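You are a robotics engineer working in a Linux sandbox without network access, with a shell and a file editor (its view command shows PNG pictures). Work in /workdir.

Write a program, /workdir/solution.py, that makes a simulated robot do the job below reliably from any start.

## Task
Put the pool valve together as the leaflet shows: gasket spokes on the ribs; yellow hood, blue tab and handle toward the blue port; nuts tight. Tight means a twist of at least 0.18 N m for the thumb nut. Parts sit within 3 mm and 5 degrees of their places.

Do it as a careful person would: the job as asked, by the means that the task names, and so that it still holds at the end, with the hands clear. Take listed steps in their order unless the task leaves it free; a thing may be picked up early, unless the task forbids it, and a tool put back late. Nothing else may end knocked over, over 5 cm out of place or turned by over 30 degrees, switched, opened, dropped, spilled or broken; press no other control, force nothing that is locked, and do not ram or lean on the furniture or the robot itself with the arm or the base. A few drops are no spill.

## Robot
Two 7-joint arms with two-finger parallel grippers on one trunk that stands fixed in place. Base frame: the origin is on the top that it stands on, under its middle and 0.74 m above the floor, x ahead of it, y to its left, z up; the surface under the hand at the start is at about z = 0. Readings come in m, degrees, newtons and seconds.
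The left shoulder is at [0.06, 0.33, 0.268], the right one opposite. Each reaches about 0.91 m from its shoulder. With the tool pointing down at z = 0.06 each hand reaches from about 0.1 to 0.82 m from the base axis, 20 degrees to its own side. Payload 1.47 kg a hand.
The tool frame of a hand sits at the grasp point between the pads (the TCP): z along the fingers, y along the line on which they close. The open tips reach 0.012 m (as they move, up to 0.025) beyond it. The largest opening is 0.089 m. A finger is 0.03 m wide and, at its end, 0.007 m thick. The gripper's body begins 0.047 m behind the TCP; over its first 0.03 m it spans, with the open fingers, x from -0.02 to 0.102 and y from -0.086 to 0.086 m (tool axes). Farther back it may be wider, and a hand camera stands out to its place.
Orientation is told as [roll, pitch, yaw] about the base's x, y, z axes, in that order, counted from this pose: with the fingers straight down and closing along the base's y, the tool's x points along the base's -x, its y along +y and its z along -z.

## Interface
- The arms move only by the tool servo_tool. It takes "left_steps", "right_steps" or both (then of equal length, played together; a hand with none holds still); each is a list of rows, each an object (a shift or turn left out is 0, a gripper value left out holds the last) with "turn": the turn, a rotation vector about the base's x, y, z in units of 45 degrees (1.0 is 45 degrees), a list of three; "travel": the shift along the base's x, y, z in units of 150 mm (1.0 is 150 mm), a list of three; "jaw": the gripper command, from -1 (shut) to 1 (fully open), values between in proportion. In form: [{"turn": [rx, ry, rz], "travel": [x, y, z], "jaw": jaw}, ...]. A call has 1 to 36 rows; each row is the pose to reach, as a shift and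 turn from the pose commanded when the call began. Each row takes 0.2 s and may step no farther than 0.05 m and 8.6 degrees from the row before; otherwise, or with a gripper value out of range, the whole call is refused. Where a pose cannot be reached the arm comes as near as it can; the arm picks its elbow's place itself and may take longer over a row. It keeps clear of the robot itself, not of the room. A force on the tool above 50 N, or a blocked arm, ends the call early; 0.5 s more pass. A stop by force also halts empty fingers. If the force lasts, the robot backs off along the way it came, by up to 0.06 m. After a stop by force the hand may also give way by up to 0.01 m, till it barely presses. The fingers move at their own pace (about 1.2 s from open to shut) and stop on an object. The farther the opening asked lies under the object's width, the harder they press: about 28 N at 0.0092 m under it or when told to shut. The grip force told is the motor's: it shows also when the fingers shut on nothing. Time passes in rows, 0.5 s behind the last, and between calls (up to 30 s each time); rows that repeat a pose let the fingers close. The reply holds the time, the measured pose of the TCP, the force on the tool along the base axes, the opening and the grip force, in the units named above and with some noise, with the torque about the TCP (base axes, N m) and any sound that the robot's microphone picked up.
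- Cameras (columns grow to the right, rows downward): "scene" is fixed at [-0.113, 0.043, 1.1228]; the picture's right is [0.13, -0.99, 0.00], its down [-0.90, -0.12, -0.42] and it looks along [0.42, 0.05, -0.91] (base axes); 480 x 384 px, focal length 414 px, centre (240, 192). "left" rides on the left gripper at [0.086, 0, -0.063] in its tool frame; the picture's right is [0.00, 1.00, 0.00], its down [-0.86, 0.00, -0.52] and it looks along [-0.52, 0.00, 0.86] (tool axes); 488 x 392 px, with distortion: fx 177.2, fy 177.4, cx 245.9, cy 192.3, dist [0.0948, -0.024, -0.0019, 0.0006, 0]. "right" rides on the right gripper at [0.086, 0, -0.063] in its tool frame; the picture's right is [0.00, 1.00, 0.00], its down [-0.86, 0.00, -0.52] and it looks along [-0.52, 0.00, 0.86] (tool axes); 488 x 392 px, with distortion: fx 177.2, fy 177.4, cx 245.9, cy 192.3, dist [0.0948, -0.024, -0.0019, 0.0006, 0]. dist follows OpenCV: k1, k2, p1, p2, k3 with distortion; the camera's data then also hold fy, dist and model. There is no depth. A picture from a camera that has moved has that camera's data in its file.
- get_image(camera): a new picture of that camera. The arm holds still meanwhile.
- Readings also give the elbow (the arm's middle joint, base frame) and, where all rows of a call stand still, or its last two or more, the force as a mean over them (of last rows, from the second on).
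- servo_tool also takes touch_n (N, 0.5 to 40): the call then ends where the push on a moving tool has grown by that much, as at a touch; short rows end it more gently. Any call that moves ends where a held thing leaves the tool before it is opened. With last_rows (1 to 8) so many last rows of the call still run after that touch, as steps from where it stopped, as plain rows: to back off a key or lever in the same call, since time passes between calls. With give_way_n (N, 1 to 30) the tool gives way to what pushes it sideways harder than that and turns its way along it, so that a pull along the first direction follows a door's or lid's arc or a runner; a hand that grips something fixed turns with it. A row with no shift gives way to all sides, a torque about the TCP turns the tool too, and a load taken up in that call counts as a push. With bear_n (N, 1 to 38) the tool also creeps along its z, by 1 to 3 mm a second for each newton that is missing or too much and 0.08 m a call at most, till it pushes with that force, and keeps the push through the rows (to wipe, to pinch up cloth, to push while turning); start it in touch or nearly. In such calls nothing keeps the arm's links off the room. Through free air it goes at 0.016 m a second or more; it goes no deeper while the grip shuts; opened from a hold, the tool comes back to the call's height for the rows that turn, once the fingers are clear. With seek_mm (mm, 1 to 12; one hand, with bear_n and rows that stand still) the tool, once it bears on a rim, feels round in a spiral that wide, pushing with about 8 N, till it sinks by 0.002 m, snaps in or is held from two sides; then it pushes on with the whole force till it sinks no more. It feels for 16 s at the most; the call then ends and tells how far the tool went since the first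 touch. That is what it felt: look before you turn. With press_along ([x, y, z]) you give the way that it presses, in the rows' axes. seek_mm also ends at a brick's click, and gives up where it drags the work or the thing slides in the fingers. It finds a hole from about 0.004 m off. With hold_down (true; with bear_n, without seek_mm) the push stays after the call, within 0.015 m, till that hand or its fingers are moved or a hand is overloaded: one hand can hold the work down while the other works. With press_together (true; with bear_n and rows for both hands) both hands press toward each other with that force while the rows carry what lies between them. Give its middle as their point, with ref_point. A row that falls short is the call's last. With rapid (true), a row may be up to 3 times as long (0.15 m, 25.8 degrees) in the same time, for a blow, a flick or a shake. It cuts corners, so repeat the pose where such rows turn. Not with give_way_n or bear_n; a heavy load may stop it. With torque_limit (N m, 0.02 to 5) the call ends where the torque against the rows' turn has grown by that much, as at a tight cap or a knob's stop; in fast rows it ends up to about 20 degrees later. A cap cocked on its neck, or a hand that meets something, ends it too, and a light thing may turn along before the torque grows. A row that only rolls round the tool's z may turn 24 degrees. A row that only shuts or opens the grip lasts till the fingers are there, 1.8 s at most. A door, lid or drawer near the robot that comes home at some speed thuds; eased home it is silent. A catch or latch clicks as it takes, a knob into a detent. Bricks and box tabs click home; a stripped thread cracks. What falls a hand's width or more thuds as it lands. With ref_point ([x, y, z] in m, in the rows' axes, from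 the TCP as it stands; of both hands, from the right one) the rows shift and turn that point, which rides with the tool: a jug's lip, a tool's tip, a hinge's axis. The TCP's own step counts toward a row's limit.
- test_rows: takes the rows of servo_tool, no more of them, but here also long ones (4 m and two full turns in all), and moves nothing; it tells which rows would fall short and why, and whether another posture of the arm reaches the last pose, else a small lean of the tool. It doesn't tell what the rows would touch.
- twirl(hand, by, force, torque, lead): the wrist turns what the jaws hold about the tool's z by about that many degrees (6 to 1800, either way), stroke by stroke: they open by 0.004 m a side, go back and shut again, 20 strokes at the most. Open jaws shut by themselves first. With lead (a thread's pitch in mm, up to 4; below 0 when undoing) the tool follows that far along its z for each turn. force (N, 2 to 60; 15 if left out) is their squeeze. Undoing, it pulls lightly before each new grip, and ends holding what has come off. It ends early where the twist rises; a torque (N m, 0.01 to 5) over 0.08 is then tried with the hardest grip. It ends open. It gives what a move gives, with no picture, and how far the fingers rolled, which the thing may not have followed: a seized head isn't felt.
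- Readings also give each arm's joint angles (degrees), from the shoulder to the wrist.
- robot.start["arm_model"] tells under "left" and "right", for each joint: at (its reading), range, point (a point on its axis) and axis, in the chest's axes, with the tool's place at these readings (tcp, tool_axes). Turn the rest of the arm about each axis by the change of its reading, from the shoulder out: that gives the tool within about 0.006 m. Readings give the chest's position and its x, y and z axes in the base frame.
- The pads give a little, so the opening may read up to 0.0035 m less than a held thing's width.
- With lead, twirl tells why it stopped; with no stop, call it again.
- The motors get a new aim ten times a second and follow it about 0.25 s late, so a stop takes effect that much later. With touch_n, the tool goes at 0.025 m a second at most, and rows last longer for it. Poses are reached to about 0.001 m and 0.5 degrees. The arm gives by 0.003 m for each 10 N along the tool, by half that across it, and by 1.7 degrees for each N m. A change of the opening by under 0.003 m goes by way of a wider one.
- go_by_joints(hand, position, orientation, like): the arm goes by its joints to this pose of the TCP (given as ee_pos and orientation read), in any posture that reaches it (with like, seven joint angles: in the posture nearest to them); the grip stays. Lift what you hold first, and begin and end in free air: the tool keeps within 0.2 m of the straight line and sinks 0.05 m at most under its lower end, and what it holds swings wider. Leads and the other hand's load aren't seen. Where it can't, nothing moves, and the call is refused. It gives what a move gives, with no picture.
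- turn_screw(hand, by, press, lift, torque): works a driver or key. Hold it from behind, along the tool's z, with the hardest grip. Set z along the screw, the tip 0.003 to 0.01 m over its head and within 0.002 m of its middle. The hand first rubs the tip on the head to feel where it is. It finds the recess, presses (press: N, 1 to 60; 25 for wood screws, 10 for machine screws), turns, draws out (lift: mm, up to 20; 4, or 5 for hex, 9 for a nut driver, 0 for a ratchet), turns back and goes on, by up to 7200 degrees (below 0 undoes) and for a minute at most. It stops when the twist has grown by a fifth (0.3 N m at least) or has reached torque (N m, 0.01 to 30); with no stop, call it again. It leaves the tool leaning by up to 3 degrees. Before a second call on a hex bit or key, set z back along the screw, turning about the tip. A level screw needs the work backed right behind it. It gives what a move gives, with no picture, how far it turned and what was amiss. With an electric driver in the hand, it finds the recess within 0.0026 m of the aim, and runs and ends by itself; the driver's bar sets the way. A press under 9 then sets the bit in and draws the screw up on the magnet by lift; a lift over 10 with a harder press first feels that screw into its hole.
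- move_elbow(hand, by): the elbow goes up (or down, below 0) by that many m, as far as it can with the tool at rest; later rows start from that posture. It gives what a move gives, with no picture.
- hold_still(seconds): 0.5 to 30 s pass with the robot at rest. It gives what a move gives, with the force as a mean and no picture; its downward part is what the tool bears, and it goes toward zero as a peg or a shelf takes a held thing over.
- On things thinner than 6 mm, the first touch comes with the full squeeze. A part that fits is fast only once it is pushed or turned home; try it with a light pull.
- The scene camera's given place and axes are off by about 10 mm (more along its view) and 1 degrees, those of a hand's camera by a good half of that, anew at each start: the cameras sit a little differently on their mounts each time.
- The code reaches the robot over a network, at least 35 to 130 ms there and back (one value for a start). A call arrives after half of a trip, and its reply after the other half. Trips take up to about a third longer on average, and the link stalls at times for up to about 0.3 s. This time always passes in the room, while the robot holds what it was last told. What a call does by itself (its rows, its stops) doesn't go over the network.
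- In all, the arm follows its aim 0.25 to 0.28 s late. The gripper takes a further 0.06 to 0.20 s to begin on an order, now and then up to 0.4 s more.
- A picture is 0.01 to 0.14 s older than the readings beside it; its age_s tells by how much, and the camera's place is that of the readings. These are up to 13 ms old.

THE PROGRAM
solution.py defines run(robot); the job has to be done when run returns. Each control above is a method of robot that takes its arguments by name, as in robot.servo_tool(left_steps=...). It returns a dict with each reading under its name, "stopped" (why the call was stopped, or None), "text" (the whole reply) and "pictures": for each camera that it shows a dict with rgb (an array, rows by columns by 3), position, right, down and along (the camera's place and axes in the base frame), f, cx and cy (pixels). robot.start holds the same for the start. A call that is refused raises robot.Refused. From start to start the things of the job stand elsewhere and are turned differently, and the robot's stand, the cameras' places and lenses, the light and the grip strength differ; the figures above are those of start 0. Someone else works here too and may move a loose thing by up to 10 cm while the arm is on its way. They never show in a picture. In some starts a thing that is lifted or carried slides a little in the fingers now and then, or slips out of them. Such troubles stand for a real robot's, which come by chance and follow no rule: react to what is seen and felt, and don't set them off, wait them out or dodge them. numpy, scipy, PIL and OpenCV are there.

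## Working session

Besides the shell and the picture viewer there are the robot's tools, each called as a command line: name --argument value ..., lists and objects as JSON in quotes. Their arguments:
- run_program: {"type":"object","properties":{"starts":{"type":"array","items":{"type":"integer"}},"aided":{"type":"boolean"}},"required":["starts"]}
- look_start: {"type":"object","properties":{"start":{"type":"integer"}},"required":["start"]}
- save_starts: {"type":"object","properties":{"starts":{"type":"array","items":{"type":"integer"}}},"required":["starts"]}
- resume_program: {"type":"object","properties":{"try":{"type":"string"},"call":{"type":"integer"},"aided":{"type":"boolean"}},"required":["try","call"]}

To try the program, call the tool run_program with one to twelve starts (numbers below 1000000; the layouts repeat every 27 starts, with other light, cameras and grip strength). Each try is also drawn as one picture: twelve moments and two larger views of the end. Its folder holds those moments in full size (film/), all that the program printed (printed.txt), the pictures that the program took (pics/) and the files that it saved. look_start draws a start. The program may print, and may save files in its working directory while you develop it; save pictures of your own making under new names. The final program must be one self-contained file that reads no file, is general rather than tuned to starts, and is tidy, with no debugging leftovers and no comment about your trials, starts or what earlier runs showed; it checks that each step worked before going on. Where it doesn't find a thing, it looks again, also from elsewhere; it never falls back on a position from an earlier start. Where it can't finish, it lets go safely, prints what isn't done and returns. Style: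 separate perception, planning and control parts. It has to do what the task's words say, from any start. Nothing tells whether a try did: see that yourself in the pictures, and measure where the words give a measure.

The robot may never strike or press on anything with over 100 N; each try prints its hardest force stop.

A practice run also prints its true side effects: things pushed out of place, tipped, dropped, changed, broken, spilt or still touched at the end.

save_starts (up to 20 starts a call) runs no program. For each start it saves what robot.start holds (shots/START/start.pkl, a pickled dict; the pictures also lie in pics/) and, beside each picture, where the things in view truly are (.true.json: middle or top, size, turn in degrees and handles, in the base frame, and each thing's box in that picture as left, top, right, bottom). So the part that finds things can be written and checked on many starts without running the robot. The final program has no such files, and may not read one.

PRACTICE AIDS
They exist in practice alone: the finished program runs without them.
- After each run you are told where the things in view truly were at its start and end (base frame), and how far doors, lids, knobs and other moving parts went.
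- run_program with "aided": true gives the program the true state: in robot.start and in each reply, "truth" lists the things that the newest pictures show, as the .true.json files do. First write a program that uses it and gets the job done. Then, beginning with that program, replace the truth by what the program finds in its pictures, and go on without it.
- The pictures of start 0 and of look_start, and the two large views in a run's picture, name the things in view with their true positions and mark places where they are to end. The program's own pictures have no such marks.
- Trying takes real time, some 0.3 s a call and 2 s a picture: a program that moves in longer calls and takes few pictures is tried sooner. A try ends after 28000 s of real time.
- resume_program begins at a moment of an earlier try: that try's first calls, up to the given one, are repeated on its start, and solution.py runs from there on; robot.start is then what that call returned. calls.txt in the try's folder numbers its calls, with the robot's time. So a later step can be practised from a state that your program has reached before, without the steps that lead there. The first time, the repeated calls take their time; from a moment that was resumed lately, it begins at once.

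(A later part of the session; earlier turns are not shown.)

run_program --starts '[5,18,10,11]' --aided true

```text
start 5: the program ran to its end; ended at 84 s after 49 calls; force stops 0; side effects: none; picture: runs/008_start5/film.png
truly, at the start (base frame, m): spoked gasket middle [0.388, 0.387, 0.007], turned -84.0 degrees; valve rotor middle [0.154, 0.617, 0.054], turned 177.0 degrees; thrust washer middle [0.332, 0.399, 0.003], turned 76.0 degrees; valve spring middle [0.429, 0.548, 0.012], turned 90.0 degrees; valve cover middle [0.22, -0.018, 0.021], turned -85.0 degrees; valve handle middle [0.387, 0.128, 0.013], turned 141.0 degrees; handle pin middle [0.452, -0.113, 0.018], turned -104.0 degrees; thumb nut middle [0.074, -0.228, 0.009], turned -8.0 degrees; thumb nut middle [0.223, -0.338, 0.009], turned 129.0 degrees; thumb nut middle [0.461, -0.176, 0.009], turned 97.0 degrees; thumb nut middle [0.06, -0.131, 0.009], turned -70.0 degrees; leaflet middle [0.578, 0.192, 0.133], turned -91.0 degrees; handle rest middle [0.38, 0.026, 0.017], turned -90.0 degrees; pin holder middle [0.452, -0.113, 0.009], turned -104.0 degrees; gasket rest middle [0.24, 0.41, 0.006], turned -90.0 degrees
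truly, at the end (base frame, m): spoked gasket middle [0.388, 0.387, 0.007], turned -84.0 degrees; valve rotor middle [0.154, 0.617, 0.054], turned 177.0 degrees; thrust washer middle [0.332, 0.399, 0.003], turned 76.0 degrees; valve spring middle [0.429, 0.548, 0.012], turned 90.0 degrees; valve cover middle [0.22, -0.018, 0.021], turned -85.0 degrees; valve handle middle [0.387, 0.128, 0.013], turned 141.0 degrees; handle pin middle [0.452, -0.113, 0.018], turned -104.0 degrees; thumb nut middle [0.074, -0.228, 0.009], turned -8.0 degrees; thumb nut middle [0.223, -0.338, 0.009], turned 129.0 degrees; thumb nut middle [0.461, -0.176, 0.009], turned 97.0 degrees; thumb nut middle [0.06, -0.131, 0.009], turned -70.0 degrees; handle rest middle [0.38, 0.026, 0.017], turned -90.0 degrees; gasket rest middle [0.24, 0.41, 0.006], turned -90.0 degrees; leaflet middle [0.578, 0.192, 0.133], turned -91.0 degrees; bud vase middle [0.26, -0.84, 0.029], turned -90.0 degrees; bud vase middle [0.185, -0.84, 0.029], turned -90.0 degrees
83. -134.] None
  55.2   picture 33 right
  63.5 travel right (259.9 -676.5 300.0 y-60.0 t180.0) [0.0027 0.5914] [ -3.3 -25.2 -47.6 120.6 -18.3  77.4  16.3] [-60. -15.   0. 121.   0.  74.   0.] None
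  68.3 travel left (239.2 210.6 171.7 y99.0 t180.0) [0.001 0.271] [ 30.9 -53.8   2.4 167.2   2.2  66.5 130.8] [ 34. -54.   0. 167.   0.  67. 133.] None
  69.4   picture 39 left
  72.9 travel left (278.3 204.4 165.1 y9.0 t165.0) [0.0004 0.4443] [ 52.9 -33.6 -28.2 153.7  -6.3  68.2  42.2] [ 24. -29.  -1. 153.   8.  69.  29.] None
  74.0   picture 42 left
  77.8 travel left (240.3 203.6 172.3 y-81.0 t170.0) [0.0002 0.4572] [ 29.3 -60.8  -2.3 171.5   7.1  63.5 -56.1] [ 29. -61.  -1. 172.   8.  63. -56.] None
  79.0   picture 46 left
  82.4 travel left (271.7 203.3 167.5 y-171.0 t155.0) [0.001  0.3403] [  55.5  -26.5  -33.8  148.3    0.3   74.5 -143.9] [  21.  -22.   -1.  148.   12.   76. -156.] None
  83.6   picture 49 left
  83.6 calibrated 0.5164 (240.0 200.0 -0.0 y-90.0 t0.0)
  83.6 stock cover 0.67 (219.5 -9.2 -0.6 y-84.5 t0.4) False
  83.6 stock rotor 0.65 (153.3 604.1 19.0 y177.8 t18.9) False
  83.6 stock gasket 0.72 (387.8 386.9 2.8 y36.4 t3.7) False
  83.6 stock gasket 0.26 (604.1 77.5 9.6 y50.7 t3.0) False
  83.6 stock handle 0.89 (424.1 102.3 12.6 y140.9 t89.7) False
  83.6 stock nut 0.71 (60.0 -131.6 0.3 y-18.6 t0.4) False
  83.6 stock nut 0.66 (459.1 -175.5 -0.1 y-5.6 t3.1) False
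  83.6 stock nut 0.66 (226.0 -336.7 1.4 y-11.0 t7.3) False
  83.6 stock nut 0.59 (82.0 -222.0 9.8 y-46.0 t84.0) False
  83.6 stock nut 0.29 (389.1 107.4 6.2 y137.4 t83.4) False
  83.6 stock nut 0.27 (402.7 95.7 5.7 y136.8 t91.1) False
  83.6 stock nut 0.23 (348.4 165.3 9.1 y0.4 t92.0) False
  83.6 stock nut 0.22 (435.7 90.2 11.8 y-91.9 t86.2) False
  83.6 stock nut 0.16 (350.3 111.9 12.1 y89.7 t92.5) False
  83.6 stock spring 0.75 (428.6 548.3 -0.4 y-1.4 t0.6) False
  83.6 stock pin 0.74 (699.7 539.5 13.3 y-173.4 t89.2) False
  83.6 stock pin 0.33 (429.3 551.7 18.4 y-147.8 t91.3) True
  83.6 stock washer 0.27 (660.3 -4.6 -1.6 y12.5 t5.5) False
  83.6 stock washer 0.22 (620.7 395.9 5.8 y-3.2 t9.2) False
  83.6 stock washer 0.21 (692.8 479.3 7.9 y-10.8 t1.3) False
  83.6 stock washer 0.19 (512.4 -2.2 -1.8 y-9.2 t3.0) False
  83.6 stock pin 0.11 (596.0 305.1 17.3 y-66.5 t97.7) False
  83.6 stock washer 0.1 (654.1 48.2 1.1 y2.1 t7.3) False
  83.6 stock washer 0.1 (608.2 300.8 8.1 y15.5 t5.1) False
  83.6 stock pin 0 (148.0 640.0 0.0 y0.0 t0.0) False
  83.6 END real 115.5 cpu 20.44

start 18: the program ran to its end; ended at 72 s after 48 calls; force stops 0; side effects: none; picture: runs/008_start18/film.png
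truly, at the start (base frame, m): spoked gasket middle [0.441, 0.271, 0.011], turned 17.0 degrees; valve rotor middle [0.236, 0.476, 0.054], turned -64.0 degrees; thrust washer middle [0.448, 0.226, 0.016], turned 107.0 degrees; valve spring middle [0.19, 0.175, 0.012], turned -93.0 degrees; valve cover middle [0.271, -0.325, 0.021], turned -24.0 degrees; valve handle middle [0.369, -0.096, 0.03], turned -88.0 degrees; handle pin middle [0.449, -0.247, 0.018], turned -126.0 degrees; thumb nut middle [0.45, -0.16, 0.009], turned -13.0 degrees; thumb nut middle [0.492, -0.069, 0.009], turned -94.0 degrees; thumb nut middle [0.15, -0.101, 0.009], turned 99.0 degrees; thumb nut middle [0.543, -0.383, 0.009], turned 156.0 degrees; leaflet middle [0.672, 0.117, 0.133], turned -89.0 degrees; handle rest middle [0.367, -0.05, 0.017], turned -88.0 degrees; pin holder middle [0.449, -0.247, 0.009], turned -126.0 degrees
truly, at the end (base frame, m): spoked gasket middle [0.441, 0.271, 0.011], turned 17.0 degrees; valve rotor middle [0.236, 0.476, 0.054], turned -64.0 degrees; thrust washer middle [0.448, 0.226, 0.016], turned 107.0 degrees; valve spring middle [0.19, 0.175, 0.012], turned -93.0 degrees; valve cover middle [0.271, -0.325, 0.021], turned -24.0 degrees; valve handle middle [0.369, -0.096, 0.03], turned -88.0 degrees; handle pin middle [0.449, -0.247, 0.018], turned -126.0 degrees; thumb nut middle [0.45, -0.16, 0.009], turned -13.0 degrees; thumb nut middle [0.492, -0.069, 0.009], turned -94.0 degrees; thumb nut middle [0.15, -0.101, 0.009], turned 99.0 degrees; thumb nut middle [0.543, -0.383, 0.009], turned 156.0 degrees; handle rest middle [0.367, -0.05, 0.017], turned -88.0 degrees; gasket rest middle [0.34, 0.31, 0.006], turned -90.0 degrees; leaflet middle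 [0.672, 0.117, 0.133], turned -89.0 degrees; rotor rest middle [0.295, 0.445, 0.011], turned -116.0 degrees; pin holder middle [0.449, -0.247, 0.009], turned -126.0 degrees
 [ 60.   7.  -0. 121. -10.  46.  55.] None
  40.9   picture 27 right
  44.1 travel right (334.2 136.4 163.7 y101.7 t165.0) [0.0013 0.5106] [ 46.5  27.6  21.3  91.2 -19.   76.2 -28.8] [ 64.  26.  -0.  91.  -9.  74. -35.] None
  45.1   picture 30 right
  48.4 travel right (329.8 97.1 170.2 y-168.3 t180.0) [0.0008 0.302 ] [  22.5   12.8   37.5  114.1   -9.6   56.3 -127. ] [  58.   10.    0.  114.   -0.   55. -134.] None
  49.4   picture 33 right
  53.5 travel right (260.0 -676.4 300.0 y-60.0 t180.0) [0.0007 0.2999] [-56.5 -15.4  -3.  121.1  -1.   74.1   0.8] [-60. -15.  -0. 121.  -0.  74.  -0.] None
  58.3 travel left (340.6 111.8 170.2 y95.7 t180.0) [0.0012 0.1439] [ 38.9 -17.8  -1.2 145.   -0.4  52.9 133.8] [ 38. -18.   0. 145.  -0.  53. 134.] None
  59.3   picture 39 left
  62.5 travel left (379.2 103.3 163.7 y5.7 t165.0) [0.0012 0.5613] [ 42.5  -1.1 -12.  127.8  10.   65.8  31.2] [ 31.  -1.  -0. 128.  10.  66.  31.] None
  63.6   picture 42 left
  66.8 travel left (341.3 104.7 170.9 y-84.3 t170.0) [0.0016 0.3361] [ 52.3 -23.  -17.1 151.    1.   44.2 -48.8] [ 36. -22.  -1. 150.  10.  45. -56.] None
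  67.9   picture 45 left
  71.1 travel left (372.6 102.7 166.1 y-174.3 t155.0) [0.0011 0.2114] [  58.2    5.2  -31.   121.1   16.4   76.5 -154.5] [  28.    5.   -0.  121.   14.   76. -152.] None
  72.1   picture 48 left
  72.1 calibrated 0.4522 (340.1 100.0 0.1 y-90.0 t0.0)
  72.1 stock cover 0.83 (263.4 -322.1 0.9 y-23.4 t0.3) False
  72.1 stock rotor 0.65 (245.8 470.3 19.0 y-64.9 t18.6) False
  72.1 stock rotor 0.39 (643.5 727.5 29.2 y120.0 t4.6) False
  72.1 stock gasket 0.58 (440.4 270.0 8.4 y15.1 t3.1) False
  72.1 stock handle 0.91 (367.2 -49.9 33.2 y-88.3 t0.8) False
  72.1 stock nut 0.72 (152.5 -97.5 2.0 y-4.3 t1.6) False
  72.1 stock nut 0.69 (542.3 -381.9 0.9 y-1.2 t2.5) False
  72.1 stock nut 0.67 (450.9 -159.8 -0.3 y-1.1 t1.6) False
  72.1 stock nut 0.63 (492.1 -69.7 -1.7 y-3.8 t1.3) False
  72.1 stock spring 0.8 (658.2 -58.0 -2.1 y-1.6 t9.2) False
  72.1 stock pin 0.73 (124.8 333.6 20.4 y20.9 t90.1) False
  72.1 stock spring 0.65 (648.3 -78.3 9.6 y-82.8 t87.9) False
  72.1 stock washer 0.6 (627.7 -77.6 7.3 y8.2 t13.9) False
  72.1 stock washer 0.59 (671.4 -27.9 1.7 y0.2 t2.3) False
  72.1 stock pin 0.58 (626.0 -84.5 7.0 y66.9 t105.7) True
  72.1 stock pin 0.41 (210.2 497.4 17.7 y152.1 t90.1) False
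  72.1 stock spring 0.25 (595.8 331.6 17.6 y46.7 t91.0) False
  72.1 stock washer 0.13 (619.7 315.5 -0.8 y6.5 t1.2) False
  72.1 END real 103.5 cpu 18.16

start 10: the program ran to its end; ended at 31 s after 20 calls; force stops 1, the hardest at 69 N; side effects: none; picture: runs/008_start10/film.png
truly, at the start (base frame, m): spoked gasket middle [0.428, 0.125, 0.004], turned -171.0 degrees; valve rotor middle [0.091, 0.195, 0.052], turned -105.0 degrees; thrust washer middle [0.48, 0.278, 0.003], turned -77.0 degrees; valve spring middle [0.185, 0.047, 0.012], turned -61.0 degrees; valve cover middle [0.253, -0.258, 0.021], turned 79.0 degrees; valve handle middle [0.453, -0.301, 0.013], turned 175.0 degrees; handle pin middle [0.421, -0.383, 0.018], turned -94.0 degrees; thumb nut middle [0.496, -0.377, 0.009], turned 47.0 degrees; thumb nut middle [0.337, -0.45, 0.009], turned -56.0 degrees; thumb nut middle [0.204, -0.471, 0.009], turned -152.0 degrees; thumb nut middle [0.434, -0.489, 0.009], turned -100.0 degrees; leaflet middle [0.639, -0.037, 0.133], turned -92.0 degrees; gasket rest middle [0.29, 0.16, 0.006], turned -90.0 degrees; handle rest middle [0.43, -0.224, 0.017], turned -90.0 degrees
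truly, at the end (base frame, m): spoked gasket middle [0.428, 0.125, 0.004], turned -171.0 degrees; valve rotor middle [0.091, 0.195, 0.052], turned -105.0 degrees; thrust washer middle [0.48, 0.278, 0.003], turned -77.0 degrees; valve spring middle [0.185, 0.047, 0.012], turned -61.0 degrees; valve cover middle [0.253, -0.258, 0.021], turned 79.0 degrees; valve handle middle [0.453, -0.301, 0.013], turned 175.0 degrees; handle pin middle [0.421, -0.383, 0.018], turned -94.0 degrees; thumb nut middle [0.496, -0.377, 0.009], turned 47.0 degrees; thumb nut middle [0.337, -0.45, 0.009], turned -56.0 degrees; thumb nut middle [0.204, -0.471, 0.009], turned -152.0 degrees; thumb nut middle [0.434, -0.489, 0.009], turned -100.0 degrees; pin holder middle [0.421, -0.383, 0.009], turned -94.0 degrees
   4.5 travel left (387.7 100.5 300.0 y-35.0 t180.0) [0.0007 0.1414] [ 18.8 -15.9  14.3 121.1   3.9  74.3  -3.5] [ 35. -15.  -0. 121.  -0.  74.  -0.] None
   5.6   picture 3 left
   8.8 travel left (453.9 399.4 300.0 y10.0 t180.0) [0.0009 0.3162] [ -2.4 -15.2  -6.7 120.6  -1.7  74.8   1.5] [-10. -15.  -0. 121.  -0.  74.  -0.] None
   9.9   picture 6 left
  12.4 travel left (260.0 676.3 300.0 y60.0 t180.0) [ 0.09 17.77] [-19.4 -16.7 -21.1 120.9 -11.   75.6   6. ] [-60. -15.  -0. 121.  -0.  74.  -0.] stopped in row 9 (left hand): the force on the tool passed its limit at 69 N (the readings are from after the stop); the commanded pose is now the measured one
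  13.5   picture 9 left
  21.1 travel right (387.7 -100.7 300.0 y35.0 t180.0) [0.0006 0.3743] [ -3.  -18.5  33.  120.5   9.9  75.5  -9.1] [ 35. -15.  -0. 121.   0.  74.  -0.] None
  22.2   picture 13 right
  26.3 travel right (453.9 -399.6 300.0 y-10.0 t180.0) [0.0016 0.1   ] [-10.6 -15.3   0.3 120.8   0.1  74.5  -0.4] [-10. -15.  -0. 121.   0.  74.  -0.] None
  27.4   picture 17 right
  30.1 travel right (260.0 -676.5 300.0 y-60.0 t180.0) [0.0009 0.2999] [-33.7 -16.9 -23.2 121.   -6.6  74.7   6. ] [-60. -15.  -0. 121.   0.  74.  -0.] None
  31.2   picture 20 right
  31.2 stock leaflet 0.66 (638.1 -52.2 -0.3 y-93.0 t0.7) False
  31.2 stock leaflet 0.3 (162.3 -173.2 -3.5 y141.3 t0.6) False
  31.2 stock body 0.26 (289.0 -44.9 -1.6 y-152.5 t0.6) False
  31.2 stock body 0.07 (80.3 -168.2 0.4 y95.0 t1.0) False
  31.2 stock body 0.06 (156.7 221.4 0.7 y135.8 t0.4) False
  31.2 stock body 0 (324.0 -552.0 0.0 y0.0 t0.0) False
  31.2 stock body 0 (0.0 -496.0 0.0 y0.0 t0.0) False
  31.2 stock body 0 (0.0 424.0 0.0 y0.0 t0.0) False
Traceback (most recent call last):
  File "solution.py", line 1044, in run
    try: _run(_Recorder(robot))
         ~~~~^^^^^^^^^^^^^^^^^^
  File "solution.py", line 1012, in run
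    Workplace(robot).survey()
    ~~~~~~~~~~~~~~~~~~~~~~~^^
  File "solution.py", line 996, in survey
    centre, close = self.scene.one("body").pose((0, 0, 0.07)), []
                    ~~~~~~~~~~~~~~^^^^^^^^
  File "solution.py", line 692, in one
    return self.all(name)[0]
           ~~~~~~~~~~~~~~^^^
IndexError: list index out of range
  31.2 END real 49.72 cpu 9.393

start 11: the program ran to its end; ended at 79 s after 48 calls; force stops 0; side effects: none; picture: runs/008_start11/film.png
truly, at the start (base frame, m): spoked gasket middle [0.395, -0.008, 0.01], turned -5.0 degrees; valve rotor middle [0.231, 0.211, 0.052], turned -49.0 degrees; thrust washer middle [0.427, -0.164, 0.003], turned 11.0 degrees; valve spring middle [0.182, -0.068, 0.012], turned 92.0 degrees; valve cover middle [0.074, -0.488, 0.021], turned 176.0 degrees; valve handle middle [0.45, -0.256, 0.022], turned -148.0 degrees; handle pin middle [0.392, -0.525, 0.018], turned -81.0 degrees; thumb nut middle [0.19, -0.362, 0.009], turned -84.0 degrees; thumb nut middle [0.107, -0.627, 0.009], turned 57.0 degrees; thumb nut middle [0.485, -0.39, 0.009], turned 161.0 degrees; thumb nut middle [0.299, -0.453, 0.009], turned 40.0 degrees; handle rest middle [0.43, -0.424, 0.017], turned -90.0 degrees; gasket rest middle [0.29, -0.04, 0.006], turned -90.0 degrees; pin holder middle [0.392, -0.525, 0.009], turned -81.0 degrees; rotor rest middle [0.165, 0.137, 0.011], turned -114.0 degrees
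truly, at the end (base frame, m): spoked gasket middle [0.395, -0.008, 0.01], turned -5.0 degrees; valve rotor middle [0.231, 0.211, 0.052], turned -49.0 degrees; thrust washer middle [0.427, -0.164, 0.003], turned 11.0 degrees; valve spring middle [0.182, -0.068, 0.012], turned 92.0 degrees; valve cover middle [0.074, -0.488, 0.021], turned 176.0 degrees; valve handle middle [0.45, -0.256, 0.022], turned -148.0 degrees; handle pin middle [0.392, -0.525, 0.018], turned -81.0 degrees; thumb nut middle [0.19, -0.362, 0.009], turned -84.0 degrees; thumb nut middle [0.107, -0.627, 0.009], turned 57.0 degrees; thumb nut middle [0.485, -0.39, 0.009], turned 161.0 degrees; thumb nut middle [0.299, -0.453, 0.009], turned 40.0 degrees; handle rest middle [0.43, -0.424, 0.017], turned -90.0 degrees; gasket rest middle [0.29, -0.04, 0.006], turned -90.0 degrees; leaflet middle [0.631, -0.246, 0.133], turned -93.0 degrees; pin holder middle [0.392, -0.525, 0.009], turned -81.0 degrees; rotor rest middle [0.165, 0.137, 0.011], turned -114.0 degrees
20.9  -3.5  74.5   2.9] [-60. -15.   0. 121.   0.  74.   0.] None
  64.7 travel left (299.1 -238.9 168.1 y67.0 t180.0) [0.0019 0.4778] [ 57.2  32.1  13.5  83.8  -8.3  65.2 139.5] [ 67.  32.  -0.  84.  -0.  65. 134.] None
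  65.8   picture 38 left
  69.0 travel left (328.9 -264.9 161.6 y-23.0 t165.0) [0.0015 0.2857] [ 53.   61.6  27.5  35.6 -13.   96.7  45.9] [62. 59.  1. 37.  8. 95. 39.] None
  70.1   picture 41 left
  73.7 travel left (296.3 -245.4 168.8 y-113.0 t170.0) [0.0007 0.2268] [ 63.5  27.2   2.4  92.2   7.5  54.  -51.6] [ 65.  27.   1.  92.   9.  54. -52.] None
  74.8   picture 45 left
  78.1 travel left (322.8 -262.3 164.0 y157.0 t155.0) [0.02 3.84] [  55.8   66.9   18.8   24.2   -0.9  107.8 -133.2] [  58.   62.    7.   32.   10.  105. -140.] None
  79.2   picture 48 left
  79.2 calibrated 0.4262 (289.9 -250.1 -0.1 y-90.1 t0.0)
  79.2 stock cover 0.35 (82.8 -486.9 0.9 y-140.7 t0.2) False
  79.2 stock cover 0.08 (394.8 25.5 -0.3 y54.8 t1.7) False
  79.2 stock cover 0 (212.0 212.0 0.0 y0.0 t0.0) False
  79.2 stock cover 0 (0.0 -52.0 0.0 y0.0 t0.0) False
  79.2 stock cover 0 (544.0 -368.0 0.0 y0.0 t0.0) False
  79.2 stock cover 0 (552.0 -100.0 0.0 y0.0 t0.0) False
  79.2 stock rotor 0.69 (223.3 204.0 18.4 y-48.9 t16.3) False
  79.2 stock gasket 0.58 (395.0 -7.8 9.5 y-4.4 t1.5) False
  79.2 stock handle 0.76 (488.3 -233.1 6.2 y-148.2 t21.6) False
  79.2 stock nut 0.74 (297.9 -451.6 0.3 y-5.8 t0.5) False
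  79.2 stock nut 0.71 (190.0 -360.5 0.6 y-5.3 t1.0) False
  79.2 stock nut 0.67 (106.3 -627.7 0.3 y5.6 t0.8) False
  79.2 stock nut 0.6 (482.7 -389.0 1.6 y-5.1 t0.8) False
  79.2 stock spring 0.65 (182.7 -68.1 -0.4 y20.2 t1.3) False
  79.2 stock pin 0.62 (270.6 221.1 19.8 y-175.1 t86.0) False
  79.2 stock spring 0.55 (564.7 -48.3 21.3 y-93.1 t103.4) False
  79.2 stock spring 0.4 (673.6 415.1 15.3 y91.0 t89.3) False
  79.2 stock spring 0.36 (534.7 -149.4 16.2 y126.4 t86.0) False
  79.2 stock spring 0.32 (554.8 -155.3 14.0 y-47.0 t97.4) False
  79.2 stock washer 0.31 (694.2 415.4 -2.1 y-3.8 t11.6) False
  79.2 stock pin 0.26 (184.4 -74.6 20.1 y37.7 t87.7) True
  79.2 stock spring 0.24 (633.3 -448.1 14.7 y-81.9 t85.7) False
  79.2 stock washer 0.19 (533.7 -435.9 7.5 y-5.9 t1.3) False
  79.2 stock pin 0.18 (620.9 -460.4 19.1 y92.2 t93.1) False
  79.2 stock washer 0.17 (537.7 -150.3 7.4 y-2.3 t17.6) False
  79.2 stock washer 0.16 (618.9 -452.0 7.9 y-2.0 t4.4) False
  79.2 stock washer 0.14 (431.7 416.6 4.4 y-2.0 t2.4) False
  79.2 END real 125.3 cpu 27.78
```

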